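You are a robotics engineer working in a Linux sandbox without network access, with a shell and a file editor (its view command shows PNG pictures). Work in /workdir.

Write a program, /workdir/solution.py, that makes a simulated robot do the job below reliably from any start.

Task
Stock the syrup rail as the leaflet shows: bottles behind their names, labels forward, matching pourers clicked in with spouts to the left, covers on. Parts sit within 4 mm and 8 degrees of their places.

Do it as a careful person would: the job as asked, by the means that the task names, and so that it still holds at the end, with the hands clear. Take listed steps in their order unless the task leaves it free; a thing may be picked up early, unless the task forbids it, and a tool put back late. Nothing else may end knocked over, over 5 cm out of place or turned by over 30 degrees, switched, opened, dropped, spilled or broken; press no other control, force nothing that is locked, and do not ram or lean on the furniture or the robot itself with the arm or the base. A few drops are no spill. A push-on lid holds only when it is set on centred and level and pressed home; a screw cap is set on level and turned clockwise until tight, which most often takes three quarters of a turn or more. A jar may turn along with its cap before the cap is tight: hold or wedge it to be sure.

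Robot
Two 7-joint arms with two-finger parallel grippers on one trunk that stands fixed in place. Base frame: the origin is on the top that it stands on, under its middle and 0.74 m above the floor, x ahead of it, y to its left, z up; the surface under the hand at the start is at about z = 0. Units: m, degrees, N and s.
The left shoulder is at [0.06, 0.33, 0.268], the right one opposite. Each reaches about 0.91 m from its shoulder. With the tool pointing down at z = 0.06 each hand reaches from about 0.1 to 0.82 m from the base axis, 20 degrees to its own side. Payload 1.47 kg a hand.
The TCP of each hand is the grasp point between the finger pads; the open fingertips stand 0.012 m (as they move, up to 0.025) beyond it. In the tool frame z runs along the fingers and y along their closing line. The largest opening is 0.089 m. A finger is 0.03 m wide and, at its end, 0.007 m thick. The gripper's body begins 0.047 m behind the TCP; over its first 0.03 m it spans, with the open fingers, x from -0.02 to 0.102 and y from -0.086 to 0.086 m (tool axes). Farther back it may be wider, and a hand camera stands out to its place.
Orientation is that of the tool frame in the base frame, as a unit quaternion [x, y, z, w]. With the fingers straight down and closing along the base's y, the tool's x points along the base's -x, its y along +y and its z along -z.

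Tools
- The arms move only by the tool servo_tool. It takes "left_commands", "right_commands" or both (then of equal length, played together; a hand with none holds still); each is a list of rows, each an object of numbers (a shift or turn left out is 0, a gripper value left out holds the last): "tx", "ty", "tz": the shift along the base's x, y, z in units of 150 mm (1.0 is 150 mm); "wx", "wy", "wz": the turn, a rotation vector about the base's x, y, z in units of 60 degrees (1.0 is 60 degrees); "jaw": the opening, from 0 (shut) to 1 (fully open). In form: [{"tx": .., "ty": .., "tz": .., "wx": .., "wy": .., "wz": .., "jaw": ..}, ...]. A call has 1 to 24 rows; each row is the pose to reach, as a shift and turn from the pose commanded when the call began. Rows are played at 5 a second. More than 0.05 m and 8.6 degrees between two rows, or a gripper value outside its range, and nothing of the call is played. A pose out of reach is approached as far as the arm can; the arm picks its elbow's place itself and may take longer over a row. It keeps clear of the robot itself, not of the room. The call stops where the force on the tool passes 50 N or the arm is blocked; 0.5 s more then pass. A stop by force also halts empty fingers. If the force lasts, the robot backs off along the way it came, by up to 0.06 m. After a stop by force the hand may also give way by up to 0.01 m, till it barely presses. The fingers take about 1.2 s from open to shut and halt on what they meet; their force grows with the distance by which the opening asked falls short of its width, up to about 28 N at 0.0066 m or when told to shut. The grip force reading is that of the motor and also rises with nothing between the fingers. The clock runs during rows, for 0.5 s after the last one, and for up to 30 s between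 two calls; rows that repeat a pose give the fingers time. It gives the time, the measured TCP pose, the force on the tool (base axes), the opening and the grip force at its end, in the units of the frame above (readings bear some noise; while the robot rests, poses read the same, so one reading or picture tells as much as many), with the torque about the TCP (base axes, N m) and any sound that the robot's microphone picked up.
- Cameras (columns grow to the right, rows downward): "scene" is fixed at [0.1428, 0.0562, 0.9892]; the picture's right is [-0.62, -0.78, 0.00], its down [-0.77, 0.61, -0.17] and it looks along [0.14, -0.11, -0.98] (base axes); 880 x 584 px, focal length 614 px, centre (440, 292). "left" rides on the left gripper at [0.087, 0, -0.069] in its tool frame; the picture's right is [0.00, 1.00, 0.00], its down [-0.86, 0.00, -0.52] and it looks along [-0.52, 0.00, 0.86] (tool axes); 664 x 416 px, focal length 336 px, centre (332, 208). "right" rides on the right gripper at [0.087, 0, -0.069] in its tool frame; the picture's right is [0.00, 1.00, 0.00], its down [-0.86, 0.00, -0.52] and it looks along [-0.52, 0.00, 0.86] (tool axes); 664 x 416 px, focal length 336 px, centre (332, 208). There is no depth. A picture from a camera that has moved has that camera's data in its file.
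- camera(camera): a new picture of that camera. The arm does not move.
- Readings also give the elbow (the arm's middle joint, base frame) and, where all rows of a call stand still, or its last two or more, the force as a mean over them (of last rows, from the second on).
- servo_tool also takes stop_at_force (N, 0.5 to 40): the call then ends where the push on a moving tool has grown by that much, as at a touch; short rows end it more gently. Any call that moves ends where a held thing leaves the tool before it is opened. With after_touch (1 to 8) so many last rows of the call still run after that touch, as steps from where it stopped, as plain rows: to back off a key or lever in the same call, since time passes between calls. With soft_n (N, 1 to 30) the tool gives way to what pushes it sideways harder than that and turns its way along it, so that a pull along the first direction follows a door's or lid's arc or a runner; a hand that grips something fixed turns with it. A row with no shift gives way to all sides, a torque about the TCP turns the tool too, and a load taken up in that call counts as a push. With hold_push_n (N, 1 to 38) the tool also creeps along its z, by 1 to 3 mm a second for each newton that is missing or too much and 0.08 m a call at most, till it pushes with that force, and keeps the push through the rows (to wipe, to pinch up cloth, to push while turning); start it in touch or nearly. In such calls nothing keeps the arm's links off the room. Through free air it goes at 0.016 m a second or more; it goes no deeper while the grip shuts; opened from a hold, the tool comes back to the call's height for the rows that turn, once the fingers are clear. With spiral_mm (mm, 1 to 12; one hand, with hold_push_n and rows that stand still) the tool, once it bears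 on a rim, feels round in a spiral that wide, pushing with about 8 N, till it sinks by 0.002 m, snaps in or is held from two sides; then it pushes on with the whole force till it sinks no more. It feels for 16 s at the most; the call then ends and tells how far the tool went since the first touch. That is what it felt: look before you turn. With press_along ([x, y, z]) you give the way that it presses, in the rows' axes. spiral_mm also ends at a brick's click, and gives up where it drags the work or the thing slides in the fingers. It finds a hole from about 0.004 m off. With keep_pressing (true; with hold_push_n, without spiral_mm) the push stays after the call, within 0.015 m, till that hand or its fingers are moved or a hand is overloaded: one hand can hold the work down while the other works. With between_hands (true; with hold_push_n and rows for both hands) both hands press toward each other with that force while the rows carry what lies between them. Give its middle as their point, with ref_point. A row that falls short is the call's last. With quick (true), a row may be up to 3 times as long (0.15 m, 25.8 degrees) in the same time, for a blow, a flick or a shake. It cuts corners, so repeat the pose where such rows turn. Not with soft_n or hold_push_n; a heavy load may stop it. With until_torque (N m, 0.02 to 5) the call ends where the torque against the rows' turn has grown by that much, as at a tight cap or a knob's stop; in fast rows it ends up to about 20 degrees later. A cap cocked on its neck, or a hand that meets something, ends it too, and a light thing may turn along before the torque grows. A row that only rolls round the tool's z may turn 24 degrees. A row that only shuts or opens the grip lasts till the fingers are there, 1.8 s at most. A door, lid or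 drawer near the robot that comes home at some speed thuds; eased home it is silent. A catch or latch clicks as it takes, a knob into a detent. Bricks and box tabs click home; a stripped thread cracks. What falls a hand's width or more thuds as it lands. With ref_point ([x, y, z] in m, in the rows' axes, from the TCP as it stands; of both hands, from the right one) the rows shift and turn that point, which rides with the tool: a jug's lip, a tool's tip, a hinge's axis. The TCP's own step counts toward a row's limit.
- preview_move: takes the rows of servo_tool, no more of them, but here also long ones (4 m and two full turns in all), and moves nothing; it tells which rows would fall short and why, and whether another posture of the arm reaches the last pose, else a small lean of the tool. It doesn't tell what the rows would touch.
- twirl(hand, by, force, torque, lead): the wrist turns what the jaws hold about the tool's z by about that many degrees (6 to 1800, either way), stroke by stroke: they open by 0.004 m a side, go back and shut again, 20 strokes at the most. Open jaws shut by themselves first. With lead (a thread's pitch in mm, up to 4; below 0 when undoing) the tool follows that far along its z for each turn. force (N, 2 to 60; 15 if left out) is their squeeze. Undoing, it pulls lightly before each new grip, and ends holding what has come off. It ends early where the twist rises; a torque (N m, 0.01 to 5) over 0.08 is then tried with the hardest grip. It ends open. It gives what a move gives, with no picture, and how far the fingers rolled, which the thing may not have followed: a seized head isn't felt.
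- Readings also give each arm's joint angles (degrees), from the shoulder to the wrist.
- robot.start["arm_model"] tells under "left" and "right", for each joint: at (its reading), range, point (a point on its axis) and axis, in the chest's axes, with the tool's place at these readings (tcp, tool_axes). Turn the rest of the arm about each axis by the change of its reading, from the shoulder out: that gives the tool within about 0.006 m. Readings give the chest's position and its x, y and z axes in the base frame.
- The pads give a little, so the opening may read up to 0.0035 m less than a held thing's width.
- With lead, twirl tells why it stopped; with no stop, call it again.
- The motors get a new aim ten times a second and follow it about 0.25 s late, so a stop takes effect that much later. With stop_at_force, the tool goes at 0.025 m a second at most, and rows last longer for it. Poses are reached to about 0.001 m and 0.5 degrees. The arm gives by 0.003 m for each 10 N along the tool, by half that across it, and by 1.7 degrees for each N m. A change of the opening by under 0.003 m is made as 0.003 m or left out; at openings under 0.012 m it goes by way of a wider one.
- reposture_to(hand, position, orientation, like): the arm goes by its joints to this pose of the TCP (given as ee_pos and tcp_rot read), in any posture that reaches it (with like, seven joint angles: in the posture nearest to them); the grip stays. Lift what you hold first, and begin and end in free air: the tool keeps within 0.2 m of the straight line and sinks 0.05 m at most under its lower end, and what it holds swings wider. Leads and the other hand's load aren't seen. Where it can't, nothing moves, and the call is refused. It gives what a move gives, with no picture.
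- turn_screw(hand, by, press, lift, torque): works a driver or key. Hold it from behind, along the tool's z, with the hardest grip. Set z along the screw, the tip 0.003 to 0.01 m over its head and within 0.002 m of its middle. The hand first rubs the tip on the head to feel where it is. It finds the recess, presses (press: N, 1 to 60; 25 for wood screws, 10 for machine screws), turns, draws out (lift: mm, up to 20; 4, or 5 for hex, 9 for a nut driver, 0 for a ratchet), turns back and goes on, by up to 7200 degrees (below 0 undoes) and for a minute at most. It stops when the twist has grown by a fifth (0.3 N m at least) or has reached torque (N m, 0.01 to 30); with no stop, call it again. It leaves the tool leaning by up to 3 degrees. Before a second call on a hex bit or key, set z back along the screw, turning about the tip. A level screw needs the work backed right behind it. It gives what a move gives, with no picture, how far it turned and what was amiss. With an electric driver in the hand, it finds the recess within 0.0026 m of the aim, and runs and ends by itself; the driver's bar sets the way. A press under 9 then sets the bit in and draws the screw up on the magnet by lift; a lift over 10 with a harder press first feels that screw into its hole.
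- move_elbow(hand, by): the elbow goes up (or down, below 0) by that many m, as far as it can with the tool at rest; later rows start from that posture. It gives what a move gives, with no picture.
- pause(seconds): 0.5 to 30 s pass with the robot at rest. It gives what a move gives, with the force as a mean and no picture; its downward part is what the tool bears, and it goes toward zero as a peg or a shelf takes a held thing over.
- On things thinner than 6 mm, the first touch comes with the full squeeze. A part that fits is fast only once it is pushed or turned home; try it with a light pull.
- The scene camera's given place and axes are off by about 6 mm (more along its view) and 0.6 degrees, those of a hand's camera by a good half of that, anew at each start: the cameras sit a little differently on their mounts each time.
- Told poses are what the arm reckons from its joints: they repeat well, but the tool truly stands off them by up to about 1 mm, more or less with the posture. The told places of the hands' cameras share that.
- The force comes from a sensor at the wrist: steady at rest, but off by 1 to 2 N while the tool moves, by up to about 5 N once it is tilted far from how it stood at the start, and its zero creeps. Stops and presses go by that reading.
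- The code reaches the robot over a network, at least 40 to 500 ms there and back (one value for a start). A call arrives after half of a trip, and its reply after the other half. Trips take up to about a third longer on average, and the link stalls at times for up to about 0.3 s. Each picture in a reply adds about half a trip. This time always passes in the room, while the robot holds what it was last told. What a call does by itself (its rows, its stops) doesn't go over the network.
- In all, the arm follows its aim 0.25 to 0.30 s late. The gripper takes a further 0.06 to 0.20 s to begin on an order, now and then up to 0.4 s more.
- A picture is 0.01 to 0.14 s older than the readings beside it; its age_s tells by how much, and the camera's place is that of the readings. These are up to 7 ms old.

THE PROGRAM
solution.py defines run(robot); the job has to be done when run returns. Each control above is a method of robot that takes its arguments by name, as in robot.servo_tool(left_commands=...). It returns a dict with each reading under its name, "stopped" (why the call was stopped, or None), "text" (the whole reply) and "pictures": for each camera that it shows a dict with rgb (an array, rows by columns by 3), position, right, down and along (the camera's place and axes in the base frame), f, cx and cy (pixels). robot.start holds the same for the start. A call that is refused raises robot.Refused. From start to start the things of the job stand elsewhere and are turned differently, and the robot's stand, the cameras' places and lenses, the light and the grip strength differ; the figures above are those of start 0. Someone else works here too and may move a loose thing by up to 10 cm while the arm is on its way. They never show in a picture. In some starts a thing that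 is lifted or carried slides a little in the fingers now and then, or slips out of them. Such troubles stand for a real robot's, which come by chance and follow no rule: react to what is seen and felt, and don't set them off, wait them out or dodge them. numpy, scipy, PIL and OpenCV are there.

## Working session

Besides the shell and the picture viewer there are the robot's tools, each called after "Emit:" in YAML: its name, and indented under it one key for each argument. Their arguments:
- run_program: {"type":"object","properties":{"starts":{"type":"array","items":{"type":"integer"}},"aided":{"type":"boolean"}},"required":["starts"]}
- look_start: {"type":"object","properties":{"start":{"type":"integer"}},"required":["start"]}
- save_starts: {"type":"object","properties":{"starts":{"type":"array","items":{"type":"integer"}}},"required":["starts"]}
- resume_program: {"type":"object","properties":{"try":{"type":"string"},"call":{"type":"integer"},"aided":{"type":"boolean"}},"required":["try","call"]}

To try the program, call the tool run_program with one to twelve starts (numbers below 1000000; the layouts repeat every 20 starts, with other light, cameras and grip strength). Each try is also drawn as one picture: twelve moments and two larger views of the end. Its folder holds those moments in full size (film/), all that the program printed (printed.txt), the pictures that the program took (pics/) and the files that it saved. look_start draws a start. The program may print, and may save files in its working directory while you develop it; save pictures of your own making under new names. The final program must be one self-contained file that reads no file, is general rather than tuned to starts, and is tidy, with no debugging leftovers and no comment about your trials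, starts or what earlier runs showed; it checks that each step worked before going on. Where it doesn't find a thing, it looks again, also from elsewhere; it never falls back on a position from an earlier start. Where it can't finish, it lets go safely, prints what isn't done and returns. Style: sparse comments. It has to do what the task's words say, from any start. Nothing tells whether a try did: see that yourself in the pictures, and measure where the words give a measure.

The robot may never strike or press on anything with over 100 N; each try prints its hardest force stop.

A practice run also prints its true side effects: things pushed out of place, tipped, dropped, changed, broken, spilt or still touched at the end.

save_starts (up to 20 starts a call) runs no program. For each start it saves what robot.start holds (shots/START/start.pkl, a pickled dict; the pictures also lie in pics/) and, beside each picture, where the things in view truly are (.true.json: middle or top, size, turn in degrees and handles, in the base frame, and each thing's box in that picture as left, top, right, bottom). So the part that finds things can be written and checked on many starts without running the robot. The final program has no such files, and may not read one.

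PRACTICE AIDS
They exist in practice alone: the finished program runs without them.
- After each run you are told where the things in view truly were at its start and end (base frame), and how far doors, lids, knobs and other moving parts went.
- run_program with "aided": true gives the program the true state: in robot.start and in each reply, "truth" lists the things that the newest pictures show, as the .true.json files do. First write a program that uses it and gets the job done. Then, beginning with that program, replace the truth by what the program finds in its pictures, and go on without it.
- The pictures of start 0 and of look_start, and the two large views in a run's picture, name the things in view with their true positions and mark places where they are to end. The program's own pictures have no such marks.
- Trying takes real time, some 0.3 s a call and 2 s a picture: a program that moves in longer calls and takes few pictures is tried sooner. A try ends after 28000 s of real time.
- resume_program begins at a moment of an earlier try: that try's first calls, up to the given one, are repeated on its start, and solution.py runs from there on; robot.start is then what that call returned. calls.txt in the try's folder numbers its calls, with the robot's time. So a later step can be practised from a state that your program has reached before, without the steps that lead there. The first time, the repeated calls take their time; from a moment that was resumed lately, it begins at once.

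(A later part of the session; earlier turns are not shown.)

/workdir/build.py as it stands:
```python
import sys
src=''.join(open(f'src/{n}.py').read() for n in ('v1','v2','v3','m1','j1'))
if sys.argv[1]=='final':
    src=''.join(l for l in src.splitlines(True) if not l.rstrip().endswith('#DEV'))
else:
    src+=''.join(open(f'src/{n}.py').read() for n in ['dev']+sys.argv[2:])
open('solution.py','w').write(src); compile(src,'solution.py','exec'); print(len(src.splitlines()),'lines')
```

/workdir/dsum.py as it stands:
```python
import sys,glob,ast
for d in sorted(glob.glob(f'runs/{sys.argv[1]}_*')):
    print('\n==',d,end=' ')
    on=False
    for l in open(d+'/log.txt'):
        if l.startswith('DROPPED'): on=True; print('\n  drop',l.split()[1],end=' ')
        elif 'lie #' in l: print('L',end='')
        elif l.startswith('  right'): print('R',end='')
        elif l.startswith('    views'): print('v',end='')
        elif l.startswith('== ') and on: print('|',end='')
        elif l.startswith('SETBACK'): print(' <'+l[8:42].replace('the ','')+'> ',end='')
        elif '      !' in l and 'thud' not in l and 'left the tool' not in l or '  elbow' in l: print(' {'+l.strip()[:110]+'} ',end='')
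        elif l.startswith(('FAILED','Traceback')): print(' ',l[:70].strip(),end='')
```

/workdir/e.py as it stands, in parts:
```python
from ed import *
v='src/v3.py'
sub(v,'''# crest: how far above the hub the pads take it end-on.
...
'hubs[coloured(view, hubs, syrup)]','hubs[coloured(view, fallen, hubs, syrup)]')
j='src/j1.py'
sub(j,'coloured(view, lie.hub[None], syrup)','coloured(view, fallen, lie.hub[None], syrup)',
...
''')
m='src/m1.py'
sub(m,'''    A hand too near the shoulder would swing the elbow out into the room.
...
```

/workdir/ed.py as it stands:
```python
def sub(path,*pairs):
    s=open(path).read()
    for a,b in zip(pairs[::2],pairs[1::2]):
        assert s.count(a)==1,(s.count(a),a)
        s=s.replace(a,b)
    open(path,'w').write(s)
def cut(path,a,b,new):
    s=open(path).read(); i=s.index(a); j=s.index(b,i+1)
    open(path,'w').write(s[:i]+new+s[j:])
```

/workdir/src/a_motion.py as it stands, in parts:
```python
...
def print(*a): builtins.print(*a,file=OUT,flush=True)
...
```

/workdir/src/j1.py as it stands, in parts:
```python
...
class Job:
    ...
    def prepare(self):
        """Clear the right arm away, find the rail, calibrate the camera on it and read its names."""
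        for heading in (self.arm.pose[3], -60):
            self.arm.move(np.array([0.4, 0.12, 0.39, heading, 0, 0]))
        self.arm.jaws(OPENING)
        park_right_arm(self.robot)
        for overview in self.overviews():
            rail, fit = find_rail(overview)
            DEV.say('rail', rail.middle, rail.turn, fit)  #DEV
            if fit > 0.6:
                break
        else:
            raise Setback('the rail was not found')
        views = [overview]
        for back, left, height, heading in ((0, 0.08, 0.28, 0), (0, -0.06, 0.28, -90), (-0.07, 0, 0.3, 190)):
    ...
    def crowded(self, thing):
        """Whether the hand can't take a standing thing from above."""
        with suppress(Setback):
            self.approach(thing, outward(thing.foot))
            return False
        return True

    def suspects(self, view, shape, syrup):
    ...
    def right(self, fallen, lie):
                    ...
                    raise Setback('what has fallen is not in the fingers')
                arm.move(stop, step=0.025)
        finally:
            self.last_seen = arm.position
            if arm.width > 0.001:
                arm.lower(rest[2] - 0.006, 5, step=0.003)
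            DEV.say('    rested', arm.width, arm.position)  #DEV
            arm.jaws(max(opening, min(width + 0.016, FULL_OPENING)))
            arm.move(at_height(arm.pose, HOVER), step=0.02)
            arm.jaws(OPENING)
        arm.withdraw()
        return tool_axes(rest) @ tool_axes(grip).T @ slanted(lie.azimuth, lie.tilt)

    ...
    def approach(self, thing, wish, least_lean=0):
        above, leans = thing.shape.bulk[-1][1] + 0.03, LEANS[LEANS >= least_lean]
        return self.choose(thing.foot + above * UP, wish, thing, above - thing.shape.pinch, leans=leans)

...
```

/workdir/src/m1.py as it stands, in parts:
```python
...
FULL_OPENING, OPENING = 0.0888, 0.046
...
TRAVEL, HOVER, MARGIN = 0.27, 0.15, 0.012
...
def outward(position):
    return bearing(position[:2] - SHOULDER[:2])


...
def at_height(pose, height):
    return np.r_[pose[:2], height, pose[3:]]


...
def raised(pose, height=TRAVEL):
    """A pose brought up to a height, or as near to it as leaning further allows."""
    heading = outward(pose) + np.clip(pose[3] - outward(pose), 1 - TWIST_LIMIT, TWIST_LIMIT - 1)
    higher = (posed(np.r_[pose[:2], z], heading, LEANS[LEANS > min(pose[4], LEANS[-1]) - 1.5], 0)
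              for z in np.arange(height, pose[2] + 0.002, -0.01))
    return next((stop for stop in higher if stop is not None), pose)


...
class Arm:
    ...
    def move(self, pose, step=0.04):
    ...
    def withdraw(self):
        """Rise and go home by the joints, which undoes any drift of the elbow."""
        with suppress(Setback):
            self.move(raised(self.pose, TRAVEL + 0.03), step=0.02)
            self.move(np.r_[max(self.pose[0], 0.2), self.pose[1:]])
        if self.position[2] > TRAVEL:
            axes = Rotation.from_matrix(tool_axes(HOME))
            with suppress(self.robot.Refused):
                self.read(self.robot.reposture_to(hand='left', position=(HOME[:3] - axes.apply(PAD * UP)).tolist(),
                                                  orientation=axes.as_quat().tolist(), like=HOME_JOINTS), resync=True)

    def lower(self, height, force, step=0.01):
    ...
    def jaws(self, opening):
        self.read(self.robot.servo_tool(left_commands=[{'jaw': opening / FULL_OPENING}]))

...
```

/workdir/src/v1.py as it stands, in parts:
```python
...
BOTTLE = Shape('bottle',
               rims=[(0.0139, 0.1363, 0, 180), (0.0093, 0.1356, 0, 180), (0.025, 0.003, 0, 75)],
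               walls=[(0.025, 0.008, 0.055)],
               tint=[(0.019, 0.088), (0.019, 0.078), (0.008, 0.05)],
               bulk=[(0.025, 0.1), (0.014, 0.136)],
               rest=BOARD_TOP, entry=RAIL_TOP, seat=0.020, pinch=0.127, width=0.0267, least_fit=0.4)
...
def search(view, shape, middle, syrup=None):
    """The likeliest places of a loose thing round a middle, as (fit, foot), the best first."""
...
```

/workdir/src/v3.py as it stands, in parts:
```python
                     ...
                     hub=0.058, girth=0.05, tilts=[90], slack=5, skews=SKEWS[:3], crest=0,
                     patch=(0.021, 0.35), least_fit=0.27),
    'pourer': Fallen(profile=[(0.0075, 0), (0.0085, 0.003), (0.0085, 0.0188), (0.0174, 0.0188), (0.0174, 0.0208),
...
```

```bash
cd /workdir && cat src/dev.py
```

```text
import pickle, traceback, time as _time
np.set_printoptions(suppress=True, precision=3, linewidth=220)
PN = dict(honey='yellow', grenadine='red', mint='green', violet='purple')


class Dev:
    def __init__(s):
        s.out = open('log.txt', 'w'); s.log = []; s.truth = []; s.time = 0; s.bias = np.zeros(3); s.all = {}; s.job = None; s.calls = 0; s.elb = []
    def say(s, *a):
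        print(*a, file=s.out, flush=True)
    def echo(s, tag, v):
        s.say(tag, np.array(v)[:, [0, 1, 3]].ravel() if len(v) else v); return v
    def step(s, job, shape, syrup):
        s.say('==', shape.name, syrup, s.time, 'call', s.calls)
        T = lambda t: (t.shape.name, t.syrup, t.foot)
        pickle.dump(dict(mount=job.mount, rail=(*job.rail.middle[:2], job.rail.turn), slots=job.slots, block=job.block, bias=s.bias, things=[T(t) for t in job.things if t not in job.placed.values()],
                         placed={k: T(t) for k, t in job.placed.items()}), open(f'state_{shape.name}_{syrup}.pkl', 'wb'))
    def restore(s, job, path):
        D = pickle.load(open(path, 'rb')); S = dict(bottle=BOTTLE, pourer=POURER, cover=COVER)
        job.mount, job.rail, job.slots, s.bias = D['mount'], Rail(*D['rail']), D['slots'], D['bias']
        job.things = [Thing(S[a], b, c) for a, b, c in D['things']]
        job.placed = {k: Thing(S[a], b, c) for k, (a, b, c) in D['placed'].items()}
        job.things += list(job.placed.values())
        job.last_seen, job.block = job.rail.middle, D.get('block', [])
    def wrap(s, robot):
        s.robot = robot
        class P:
            start = robot.start; Refused = robot.Refused
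            def __getattr__(p, n):
                def call(**k):
                    r = getattr(robot, n)(**k); s.calls += 1
                    s.time = r.get('time', s.time)
                    if n == 'camera':
                        s.truth = r.get('truth', [])
                        for t in s.truth: s.all[t['name']] = t
                        s.log.append(dict(tag='', what=None, side=k['camera'], pic={a: b for a, b in r['pictures'][k['camera']].items() if a != 'rgb'}, truth=s.truth, pos=s.job and s.job.arm.position, pose=s.job and s.job.arm.pose))
                    else:
                        extra = [l[:200] for l in r['text'].split('\n') if not l.startswith(('left', 'right', 'chest', 'time')) and l.strip()]
                        extra = [l for l in extra if 'as much as' not in l and 'every row' not in l and 'force on the tool ch' not in l and 'snap' not in l and not l.startswith('head ')]
                        if extra and n != 'preview_move': s.say('      !', s.calls, n, extra)
                        if 'left_joint angles' in r and (abs(r['left_joint angles'][6]) > 168): s.say('      j7', r['left_joint angles'])
                        if 'left_elbow' in r:
                            e = r['left_elbow']; s.elb.append(e)
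                            if e[1] > .5 and e[2] < .42: s.say('      elbow', s.calls, e, np.round(r['left_joint angles']))
                    return r
                return call
        return P()
    def shot(s, thing=None):
        s.job.robot.camera(camera='scene')
        if thing:
            name = {'bottle': f'small {thing.syrup} bottle', 'pourer': f'{PN.get(thing.syrup)} pourer', 'cover': 'dust cover'}[thing.shape.name]
            s.say('    SHOT', s.calls, [(t['centre'], t['yaw'], t['tilt']) for t in s.truth if t['name'] == name])
    def true(s, thing, foot=None):
        name = {'bottle': f'small {thing.syrup} bottle', 'pourer': f'{PN.get(thing.syrup)} pourer', 'cover': 'dust cover'}[thing.shape.name]
        foot = thing.foot if foot is None else foot
        L = [(np.array([*t['centre'][:2], t['foot_top_z'][0]]) + s.bias, t) for t in s.truth if t['name'] == name]
        return min(L, key=lambda e: np.linalg.norm(e[0] - foot)) if L else (None, None)
    def calibrated(s, job, views):
        t = s.all.get('syrup rail')
        if t: s.bias = np.r_[job.rail.middle[:2] - t['centre'][:2], 0]
        s.say('calib', job.mount[:3] * 1e3, np.degrees(job.mount[3:]), 'bias', s.bias * 1e3, 'turn', round(job.rail.turn, 2), [round(job.rail.fit(v), 2) for v in views], s.time)
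    def survey(s, found, job):
        s.log[-1]['tag'] = s.log[-1]['tag'] or 'survey'
        o = []
        for fit, thing in found:
            f, t = s.true(thing)
            o.append(f'{thing.syrup or ""} {fit:.2f}' + (f' e{apart(f, thing.foot) * 1e3:.0f}' if t else f' {thing.foot[:2]}'))
        s.say('  survey', o)
    def located(s, tag, thing, foot, fit, job):
        s.log[-1].update(tag=tag, shape=thing.shape.name, syrup=thing.syrup, foot=foot, fit=fit)
        f, t = s.true(thing, foot)
        s.say(f'    {tag:8s} #{len(s.log)} c{s.calls} h{job.arm.pose[3]:.0f} l{job.arm.pose[4]:.0f} fit {fit:.2f}', foot * 1e3, *(('err', np.round((foot - f) * 1e3, 1), 'tilt', t['tilt']) if t else ()))
    def lie(s, shape, syrup, lie, views):
        if not lie: return s.say('    lie: views', len(views))
        name = {'bottle': f'small {syrup} bottle', 'pourer': f'{PN.get(syrup)} pourer', 'cover': 'dust cover'}[shape.name]
        for e in s.log[-2:]: e.update(tag='lie', shape=shape.name, syrup=syrup, foot=lie.hub, lie=tuple(lie))
        L = [t for t in s.truth if t['name'] == name]; t = L and min(L, key=lambda t: apart(t['centre'], lie.hub))
        mid = lie.hub + slanted(lie.azimuth, lie.tilt) * (dict(pourer=.035, cover=.027, bottle=.068)[shape.name] - FALLEN[shape.name].hub)
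        s.say(f'    lie #{len(s.log)} c{s.calls} fit {lie.fit:.2f}', lie.hub, 'az', round(wrap(lie.azimuth)), 'tilt', lie.tilt, *(('true', t['tilt'], 'err', (mid - s.bias - t['centre']) * 1e3) if t else ()))
    def inhand(s, job, foot):
        f, t = s.true(job.held, foot); a = job.arm; A = np.array([unit(a.pose[3]), unit(a.pose[3] + 90), UP]); e = a.position - job.held.shape.pinch * UP
        s.say('    slide est', A @ (foot - e) * 1e3, *(('true', A @ (f - e) * 1e3, 'tilt', t['tilt']) if t else ()))
    def angle(s, kind, thing, by):
        f, t = s.true(thing)
        s.say(f'    {kind} by {by:.1f}', *(('true', round(wrap(-90 - t['yaw']), 1), 'err', round(wrap(by + 90 + t['yaw']), 1)) if t else ()))
        return by
    def final(s):
        s.job.robot.camera(camera='scene'); T = s.truth
        s.job.robot.camera(camera='left')
        T = T + [t for t in s.truth if all(np.linalg.norm(np.array(t['centre']) - u['centre']) > .003 for u in T)]
        r = s.all.get('syrup rail')
        s.say('ELBOW', np.min(s.elb, axis=0), np.max(s.elb, axis=0))
        if not r: return
        s.say('FINAL rail', r['centre'], r['yaw'], 'time', s.time, 'calls', s.calls)
        for t in T:
            if 'bottle' in t['name'] or t['name'].endswith('pourer') or 'cover' in t['name']:
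                d = (np.array(t['centre']) - r['centre']) * 1e3
                s.say('FINAL', t['name'], round(d[0]), round(d[1]), t['foot_top_z'], 'yaw', round(wrap(t['yaw'] + 90)), 'tilt', t['tilt'])


DEV = Dev()
_run, _init = run, Job.__init__
def _init2(self, robot):
    _init(self, robot); DEV.job = self
Job.__init__ = _init2
def run(robot):
    try:
        _run(DEV.wrap(robot))
        DEV.final()
    except BaseException:
        DEV.say(traceback.format_exc()); raise
    finally:
        pickle.dump(dict(log=DEV.log, mount={'left': DEV.job.mount}, bias={'left': DEV.bias}), open('log.pkl', 'wb'))
```

```bash
cd /workdir && python3 - <<'E'
from ed import *
sub('src/j1.py',
'''        """Whether the hand can't take a standing thing from above."""
        with suppress(Setback):
            self.approach(thing, outward(thing.foot))
            return False
        return True
''','''        """Whether a small standing thing has to be moved before the hand can take it from above."""
        with suppress(Setback):
            self.approach(thing, outward(thing.foot))
            return False
        return thing.shape is not BOTTLE
''',
'''            arm.move(at_height(arm.pose, HOVER), step=0.02)
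            arm.jaws(OPENING)
        arm.withdraw()
''','''            arm.move(at_height(arm.pose, HOVER), step=0.02)
        arm.withdraw()
''',
'''        arm.jaws(OPENING)
        self.target = self.held = None
''','''        arm.jaws(max(arm.width, OPENING))
        self.target = self.held = None
''')
sub('src/m1.py',
'''        """Rise and go home by the joints, which undoes any drift of the elbow."""
        with suppress(Setback):
            self.move(raised(self.pose, TRAVEL + 0.03), step=0.02)
            self.move(np.r_[max(self.pose[0], 0.2), self.pose[1:]])
''','''        """Rise, and only then narrow the fingers; go home by the joints, which undoes any drift of the elbow."""
        with suppress(Setback):
            self.move(raised(self.pose, TRAVEL + 0.03), step=0.02)
            if self.width > OPENING + 0.003:
                self.jaws(OPENING)
            self.move(np.r_[max(self.pose[0], 0.2), self.pose[1:]])
''')
sub('src/j1.py','''        with suppress(self.robot.Refused):
            arm.withdraw()

    def retry''','''        with suppress(self.robot.Refused):
            arm.withdraw()

    def retry''')
sub('src/v3.py','patch=(0.021, 0.35), least_fit=0.27','patch=(0.021, 0.35), least_fit=0.29')
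E
grep -h "lie #" runs/05[78]_*/log.txt runs/04*/log.txt 2>/dev/null | grep "tilt 90 true 90" | awk '{print}' | python3 -c "
import sys,re,numpy as np
T=[];F=[]
for l in sys.stdin:
    fit=float(re.search(r'fit (\S+)',l).group(1)); e=np.array(re.search(r'err \[(.*)\]',l).group(1).split(),float)
    (T if np.linalg.norm(e)<10 else F).append(fit)
print(sorted(T));print(sorted(F))
"; python3 build.py dev x_b2
```

```text
[0.31, 0.32, 0.34, 0.35, 0.4, 0.42]
[0.2, 0.23, 0.24, 0.24, 0.24, 0.45]
1609 lines
```

```bash
cd /workdir && grep -H "lie #" runs/*/log.txt 2>/dev/null | grep " tilt 90 true" | python3 -c "
import sys,re,numpy as np
T=[];F=[]
for l in sys.stdin:
    fit=float(re.search(r'fit (\S+)',l).group(1)); e=np.array(re.search(r'err \[(.*)\]',l).group(1).split(),float)
    (T if np.linalg.norm(e)<10 else F).append((fit,l[5:8]))
print(sorted(T));print(sorted(F)[-30:])
"
```

```text
[(0.21, '033'), (0.26, '033'), (0.26, '033'), (0.31, '057'), (0.32, '033'), (0.32, '058'), (0.33, '033'), (0.33, '033'), (0.34, '033'), (0.34, '058'), (0.35, '033'), (0.35, '033'), (0.35, '058'), (0.36, '033'), (0.4, '058'), (0.42, '058')]
[(0.23, '058'), (0.23, '058'), (0.23, '058'), (0.23, '058'), (0.23, '058'), (0.23, '058'), (0.23, '058'), (0.23, '058'), (0.24, '033'), (0.24, '057'), (0.24, '057'), (0.24, '057'), (0.24, '058'), (0.24, '058'), (0.24, '058'), (0.24, '058'), (0.24, '058'), (0.25, '058'), (0.25, '058'), (0.25, '058'), (0.25, '058'), (0.25, '058'), (0.25, '058'), (0.25, '058'), (0.25, '058'), (0.25, '058'), (0.26, '058'), (0.27, '058'), (0.27, '058'), (0.45, '058')]
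```

Emit:
run_program:
  starts: [2175,3001,3002,3003,3004,3005]
  aided: true

```text
start 2175: the program ran to its end; ended at 312 s after 254 calls; force stops 0; side effects: none; picture: runs/059_start2175/film.png
truly, at the start (base frame, m): small honey bottle middle [0.203, -0.147, 0.08], turned -50.0 degrees; dust cover middle [0.26, -0.365, 0.039], turned -90.0 degrees; small grenadine bottle middle [0.211, -0.23, 0.08], turned -115.0 degrees; dust cover middle [0.272, -0.301, 0.039], turned -90.0 degrees; small mint bottle middle [0.211, 0.02, 0.08], turned -75.0 degrees; dust cover middle [0.33, -0.365, 0.039], turned -90.0 degrees; small violet bottle middle [0.201, -0.063, 0.08], turned -140.0 degrees; dust cover middle [0.342, -0.301, 0.039], turned -90.0 degrees; yellow pourer middle [0.324, 0.13, 0.051], turned -20.0 degrees; red pourer middle [0.266, 0.13, 0.051], turned 110.0 degrees; green pourer middle [0.382, 0.13, 0.051], turned -150.0 degrees; purple pourer middle [0.208, 0.13, 0.051], turned 40.0 degrees; pourer block middle [0.295, 0.13, 0.023], turned -90.0 degrees; syrup rail middle [0.35, -0.105, 0.037], turned -90.0 degrees; syrup leaflet middle [0.575, -0.105, 0.133], turned -90.0 degrees; black prep board middle [0.305, -0.105, 0.006], turned -90.0 degrees
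truly, at the end (base frame, m): small honey bottle middle [0.35, -0.001, 0.088], turned -91.0 degrees; dust cover middle [0.26, -0.365, 0.039], turned -90.0 degrees; small grenadine bottle middle [0.349, -0.07, 0.088], turned -92.0 degrees; dust cover middle [0.272, -0.301, 0.039], turned -90.0 degrees; small mint bottle middle [0.349, -0.14, 0.088], turned -90.0 degrees; dust cover middle [0.33, -0.365, 0.039], turned -90.0 degrees; small violet bottle middle [0.351, -0.21, 0.088], turned -90.0 degrees; dust cover middle [0.342, -0.301, 0.039], turned -90.0 degrees; yellow pourer middle [0.324, 0.13, 0.051], turned -20.0 degrees; red pourer middle [0.266, 0.13, 0.051], turned 110.0 degrees; green pourer middle [0.382, 0.13, 0.051], turned -150.0 degrees; purple pourer middle [0.208, 0.13, 0.051], turned 40.0 degrees; pourer block middle [0.295, 0.13, 0.023], turned -90.0 degrees

start 3001: the program ran to its end; ended at 251 s after 211 calls; force stops 0; side effects: none; picture: runs/059_start3001/film.png
truly, at the start (base frame, m): small honey bottle middle [0.253, -0.097, 0.08], turned -50.0 degrees; dust cover middle [0.303, -0.321, 0.039], turned -123.0 degrees; small grenadine bottle middle [0.261, -0.18, 0.08], turned -115.0 degrees; dust cover middle [0.322, -0.251, 0.039], turned -90.0 degrees; small mint bottle middle [0.261, 0.07, 0.08], turned -75.0 degrees; dust cover middle [0.38, -0.315, 0.039], turned -90.0 degrees; small violet bottle middle [0.251, -0.013, 0.08], turned -140.0 degrees; dust cover middle [0.392, -0.251, 0.039], turned -90.0 degrees; yellow pourer middle [0.374, 0.18, 0.051], turned -20.0 degrees; red pourer middle [0.316, 0.18, 0.051], turned 110.0 degrees; green pourer middle [0.432, 0.18, 0.051], turned -150.0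 degrees; purple pourer middle [0.258, 0.18, 0.051], turned 40.0 degrees; pourer block middle [0.345, 0.18, 0.023], turned -90.0 degrees; syrup rail middle [0.4, -0.055, 0.037], turned -90.0 degrees; syrup leaflet middle [0.625, -0.055, 0.133], turned -90.0 degrees; black prep board middle [0.355, -0.055, 0.006], turned -90.0 degrees
truly, at the end (base frame, m): small honey bottle middle [0.4, 0.05, 0.088], turned -92.0 degrees; dust cover middle [0.303, -0.321, 0.039], turned -123.0 degrees; small grenadine bottle middle [0.4, -0.02, 0.088], turned -92.0 degrees; dust cover middle [0.322, -0.251, 0.039], turned -90.0 degrees; small mint bottle middle [0.4, -0.09, 0.088], turned -93.0 degrees; dust cover middle [0.38, -0.315, 0.039], turned -90.0 degrees; small violet bottle middle [0.4, -0.16, 0.088], turned -92.0 degrees; dust cover middle [0.392, -0.251, 0.039], turned -90.0 degrees; yellow pourer middle [0.374, 0.18, 0.051], turned -20.0 degrees; red pourer middle [0.316, 0.18, 0.051], turned 110.0 degrees; green pourer middle [0.432, 0.18, 0.051], turned -150.0 degrees; purple pourer middle [0.258, 0.18, 0.051], turned 40.0 degrees; pourer block middle [0.345, 0.18, 0.023], turned -90.0 degrees

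start 3002: the program ran to its end; ended at 310 s after 254 calls; force stops 0; side effects: none; picture: runs/059_start3002/film.png
truly, at the start (base frame, m): small honey bottle middle [0.217, -0.158, 0.08], turned -123.0 degrees; dust cover middle [0.259, -0.381, 0.039], turned -52.0 degrees; small grenadine bottle middle [0.224, -0.234, 0.08], turned -99.0 degrees; dust cover middle [0.272, -0.301, 0.039], turned -90.0 degrees; small mint bottle middle [0.231, 0.023, 0.08], turned 43.0 degrees; dust cover middle [0.322, -0.382, 0.039], turned -57.0 degrees; small violet bottle middle [0.201, -0.063, 0.08], turned -140.0 degrees; dust cover middle [0.342, -0.301, 0.039], turned -90.0 degrees; yellow pourer middle [0.324, 0.13, 0.051], turned -20.0 degrees; red pourer middle [0.266, 0.13, 0.051], turned 110.0 degrees; green pourer middle [0.382, 0.13, 0.051], turned -150.0 degrees; purple pourer middle [0.208, 0.13, 0.051], turned 40.0 degrees; syrup leaflet middle [0.575, -0.105, 0.133], turned -90.0 degrees; syrup rail middle [0.35, -0.105, 0.037], turned -90.0 degrees; pourer block middle [0.295, 0.13, 0.023], turned -90.0 degrees; black prep board middle [0.305, -0.105, 0.006], turned -90.0 degrees
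truly, at the end (base frame, m): small honey bottle middle [0.35, 0.0, 0.088], turned -90.0 degrees; dust cover middle [0.259, -0.381, 0.039], turned -52.0 degrees; small grenadine bottle middle [0.351, -0.071, 0.088], turned -90.0 degrees; dust cover middle [0.272, -0.301, 0.039], turned -90.0 degrees; small mint bottle middle [0.35, -0.141, 0.088], turned -89.0 degrees; dust cover middle [0.322, -0.382, 0.039], turned -57.0 degrees; small violet bottle middle [0.351, -0.211, 0.088], turned -91.0 degrees; dust cover middle [0.342, -0.301, 0.039], turned -90.0 degrees; yellow pourer middle [0.324, 0.13, 0.051], turned -20.0 degrees; red pourer middle [0.266, 0.13, 0.051], turned 110.0 degrees; green pourer middle [0.382, 0.13, 0.051], turned -150.0 degrees; purple pourer middle [0.208, 0.13, 0.051], turned 40.0 degrees; pourer block middle [0.295, 0.13, 0.023], turned -90.0 degrees

start 3003: the program ran to its end; ended at 371 s after 256 calls; force stops 0; side effects: none; picture: runs/059_start3003/film.png
truly, at the start (base frame, m): small honey bottle middle [0.203, -0.147, 0.08], turned -50.0 degrees; dust cover middle [0.26, -0.365, 0.039], turned -90.0 degrees; small grenadine bottle middle [0.194, -0.232, 0.08], turned -139.0 degrees; dust cover middle [0.272, -0.301, 0.039], turned -90.0 degrees; small mint bottle middle [0.2, 0.04, 0.08], turned 14.0 degrees; dust cover middle [0.33, -0.365, 0.039], turned -90.0 degrees; small violet bottle middle [0.201, -0.063, 0.08], turned -140.0 degrees; dust cover middle [0.327, -0.293, 0.039], turned 36.0 degrees; yellow pourer middle [0.324, 0.13, 0.051], turned -20.0 degrees; red pourer middle [0.266, 0.13, 0.051], turned 110.0 degrees; green pourer middle [0.382, 0.13, 0.051], turned -150.0 degrees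; purple pourer middle [0.208, 0.13, 0.051], turned 40.0 degrees; syrup leaflet middle [0.575, -0.105, 0.133], turned -90.0 degrees; syrup rail middle [0.35, -0.105, 0.037], turned -90.0 degrees; black prep board middle [0.305, -0.105, 0.006], turned -90.0 degrees; pourer block middle [0.295, 0.13, 0.023], turned -90.0 degrees
truly, at the end (base frame, m): small honey bottle middle [0.35, -0.001, 0.088], turned -90.0 degrees; dust cover middle [0.26, -0.365, 0.039], turned -90.0 degrees; small grenadine bottle middle [0.35, -0.07, 0.088], turned -91.0 degrees; dust cover middle [0.272, -0.301, 0.039], turned -90.0 degrees; small mint bottle middle [0.35, -0.141, 0.088], turned -89.0 degrees; dust cover middle [0.33, -0.365, 0.039], turned -90.0 degrees; small violet bottle middle [0.35, -0.211, 0.088], turned -91.0 degrees; dust cover middle [0.327, -0.293, 0.039], turned 36.0 degrees; yellow pourer middle [0.324, 0.13, 0.051], turned -20.0 degrees; red pourer middle [0.266, 0.13, 0.051], turned 110.0 degrees; green pourer middle [0.382, 0.13, 0.051], turned -150.0 degrees; purple pourer middle [0.208, 0.13, 0.051], turned 40.0 degrees; pourer block middle [0.295, 0.13, 0.023], turned -90.0 degrees

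start 3004: the program ran to its end; ended at 266 s after 211 calls; force stops 0; side effects: none; picture: runs/059_start3004/film.png
truly, at the start (base frame, m): small honey bottle middle [0.253, -0.147, 0.08], turned -50.0 degrees; dust cover middle [0.31, -0.365, 0.039], turned -90.0 degrees; small grenadine bottle middle [0.261, -0.23, 0.08], turned -115.0 degrees; dust cover middle [0.322, -0.301, 0.039], turned -90.0 degrees; small mint bottle middle [0.261, 0.02, 0.08], turned -75.0 degrees; dust cover middle [0.38, -0.365, 0.039], turned -90.0 degrees; small violet bottle middle [0.251, -0.063, 0.08], turned -140.0 degrees; dust cover middle [0.392, -0.301, 0.039], turned -90.0 degrees; yellow pourer middle [0.374, 0.13, 0.051], turned -20.0 degrees; red pourer middle [0.316, 0.13, 0.051], turned 110.0 degrees; green pourer middle [0.432, 0.13, 0.051], turned -150.0 degrees; purple pourer middle [0.258, 0.13, 0.051], turned 40.0 degrees; syrup leaflet middle [0.625, -0.105, 0.133], turned -90.0 degrees; syrup rail middle [0.4, -0.105, 0.037], turned -90.0 degrees; pourer block middle [0.345, 0.13, 0.023], turned -90.0 degrees; black prep board middle [0.355, -0.105, 0.006], turned -90.0 degrees
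truly, at the end (base frame, m): small honey bottle middle [0.399, -0.001, 0.088], turned -89.0 degrees; dust cover middle [0.31, -0.365, 0.039], turned -90.0 degrees; small grenadine bottle middle [0.399, -0.071, 0.088], turned -90.0 degrees; dust cover middle [0.322, -0.301, 0.039], turned -90.0 degrees; small mint bottle middle [0.4, -0.14, 0.088], turned -91.0 degrees; dust cover middle [0.38, -0.365, 0.039], turned -90.0 degrees; small violet bottle middle [0.4, -0.211, 0.088], turned -90.0 degrees; dust cover middle [0.392, -0.301, 0.039], turned -90.0 degrees; yellow pourer middle [0.374, 0.13, 0.051], turned -20.0 degrees; red pourer middle [0.316, 0.13, 0.051], turned 110.0 degrees; green pourer middle [0.432, 0.13, 0.051], turned -150.0 degrees; purple pourer middle [0.258, 0.13, 0.051], turned 40.0 degrees; pourer block middle [0.345, 0.13, 0.023], turned -90.0 degrees

start 3005: the program ran to its end; ended at 412 s after 293 calls; force stops 0; side effects: none; picture: runs/059_start3005/film.png
truly, at the start (base frame, m): small honey bottle middle [0.203, -0.147, 0.08], turned -50.0 degrees; dust cover middle [0.26, -0.365, 0.039], turned -90.0 degrees; small grenadine bottle middle [0.211, -0.23, 0.08], turned -115.0 degrees; dust cover middle [0.285, -0.304, 0.039], turned 164.0 degrees; small mint bottle middle [0.211, 0.02, 0.08], turned -75.0 degrees; dust cover middle [0.33, -0.365, 0.039], turned -90.0 degrees; small violet bottle middle [0.201, -0.063, 0.08], turned -140.0 degrees; dust cover middle [0.356, -0.305, 0.039], turned 120.0 degrees; yellow pourer middle [0.324, 0.13, 0.051], turned -20.0 degrees; red pourer middle [0.266, 0.13, 0.051], turned 110.0 degrees; green pourer middle [0.382, 0.13, 0.051], turned -150.0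 degrees; purple pourer middle [0.208, 0.13, 0.051], turned 40.0 degrees; pourer block middle [0.295, 0.13, 0.023], turned -90.0 degrees; syrup rail middle [0.35, -0.105, 0.037], turned -90.0 degrees; black prep board middle [0.305, -0.105, 0.006], turned -90.0 degrees; syrup leaflet middle [0.575, -0.105, 0.133], turned -90.0 degrees
truly, at the end (base frame, m): small honey bottle middle [0.35, 0.0, 0.088], turned -90.0 degrees; dust cover middle [0.26, -0.365, 0.039], turned -90.0 degrees; small grenadine bottle middle [0.349, -0.07, 0.088], turned -90.0 degrees; dust cover middle [0.285, -0.304, 0.039], turned 164.0 degrees; small mint bottle middle [0.35, -0.14, 0.088], turned -88.0 degrees; dust cover middle [0.33, -0.365, 0.039], turned -90.0 degrees; small violet bottle middle [0.35, -0.211, 0.088], turned -91.0 degrees; dust cover middle [0.356, -0.305, 0.039], turned 120.0 degrees; yellow pourer middle [0.324, 0.13, 0.051], turned -20.0 degrees; red pourer middle [0.266, 0.13, 0.051], turned 110.0 degrees; green pourer middle [0.382, 0.13, 0.051], turned -150.0 degrees; purple pourer middle [0.208, 0.13, 0.051], turned 40.0 degrees; pourer block middle [0.295, 0.13, 0.023], turned -90.0 degrees
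```

```bash
cd /workdir && sed -i 's/patch=(0.021, 0.35), least_fit=0.29/patch=(0.021, 0.35), least_fit=0.28/' src/v3.py && python3 dsum.py 059 && python3 build.py final && awk 'length>120' solution.py; grep -n "DEV\|open(" solution.py; python3 -m pyflakes solution.py 2>&1 | head; cp solution.py cand_v2.py; cp -r src src_bak7
```

```text
== runs/059_start2175 
  drop bottle ||
  drop bottle |
== runs/059_start3001 
  drop bottle ||
  drop bottle |
== runs/059_start3002  <stopped in row 1 (left hand): > 
  drop bottle |
== runs/059_start3003 
  drop bottle |||
  drop bottle |
== runs/059_start3004 
  drop bottle ||
  drop bottle |
== runs/059_start3005  <stopped in row 2 (left hand): > 
  drop bottle |
  drop bottle | <stopped in row 1 (left hand): > 1406 lines
python3.13: No module named pyflakes
```

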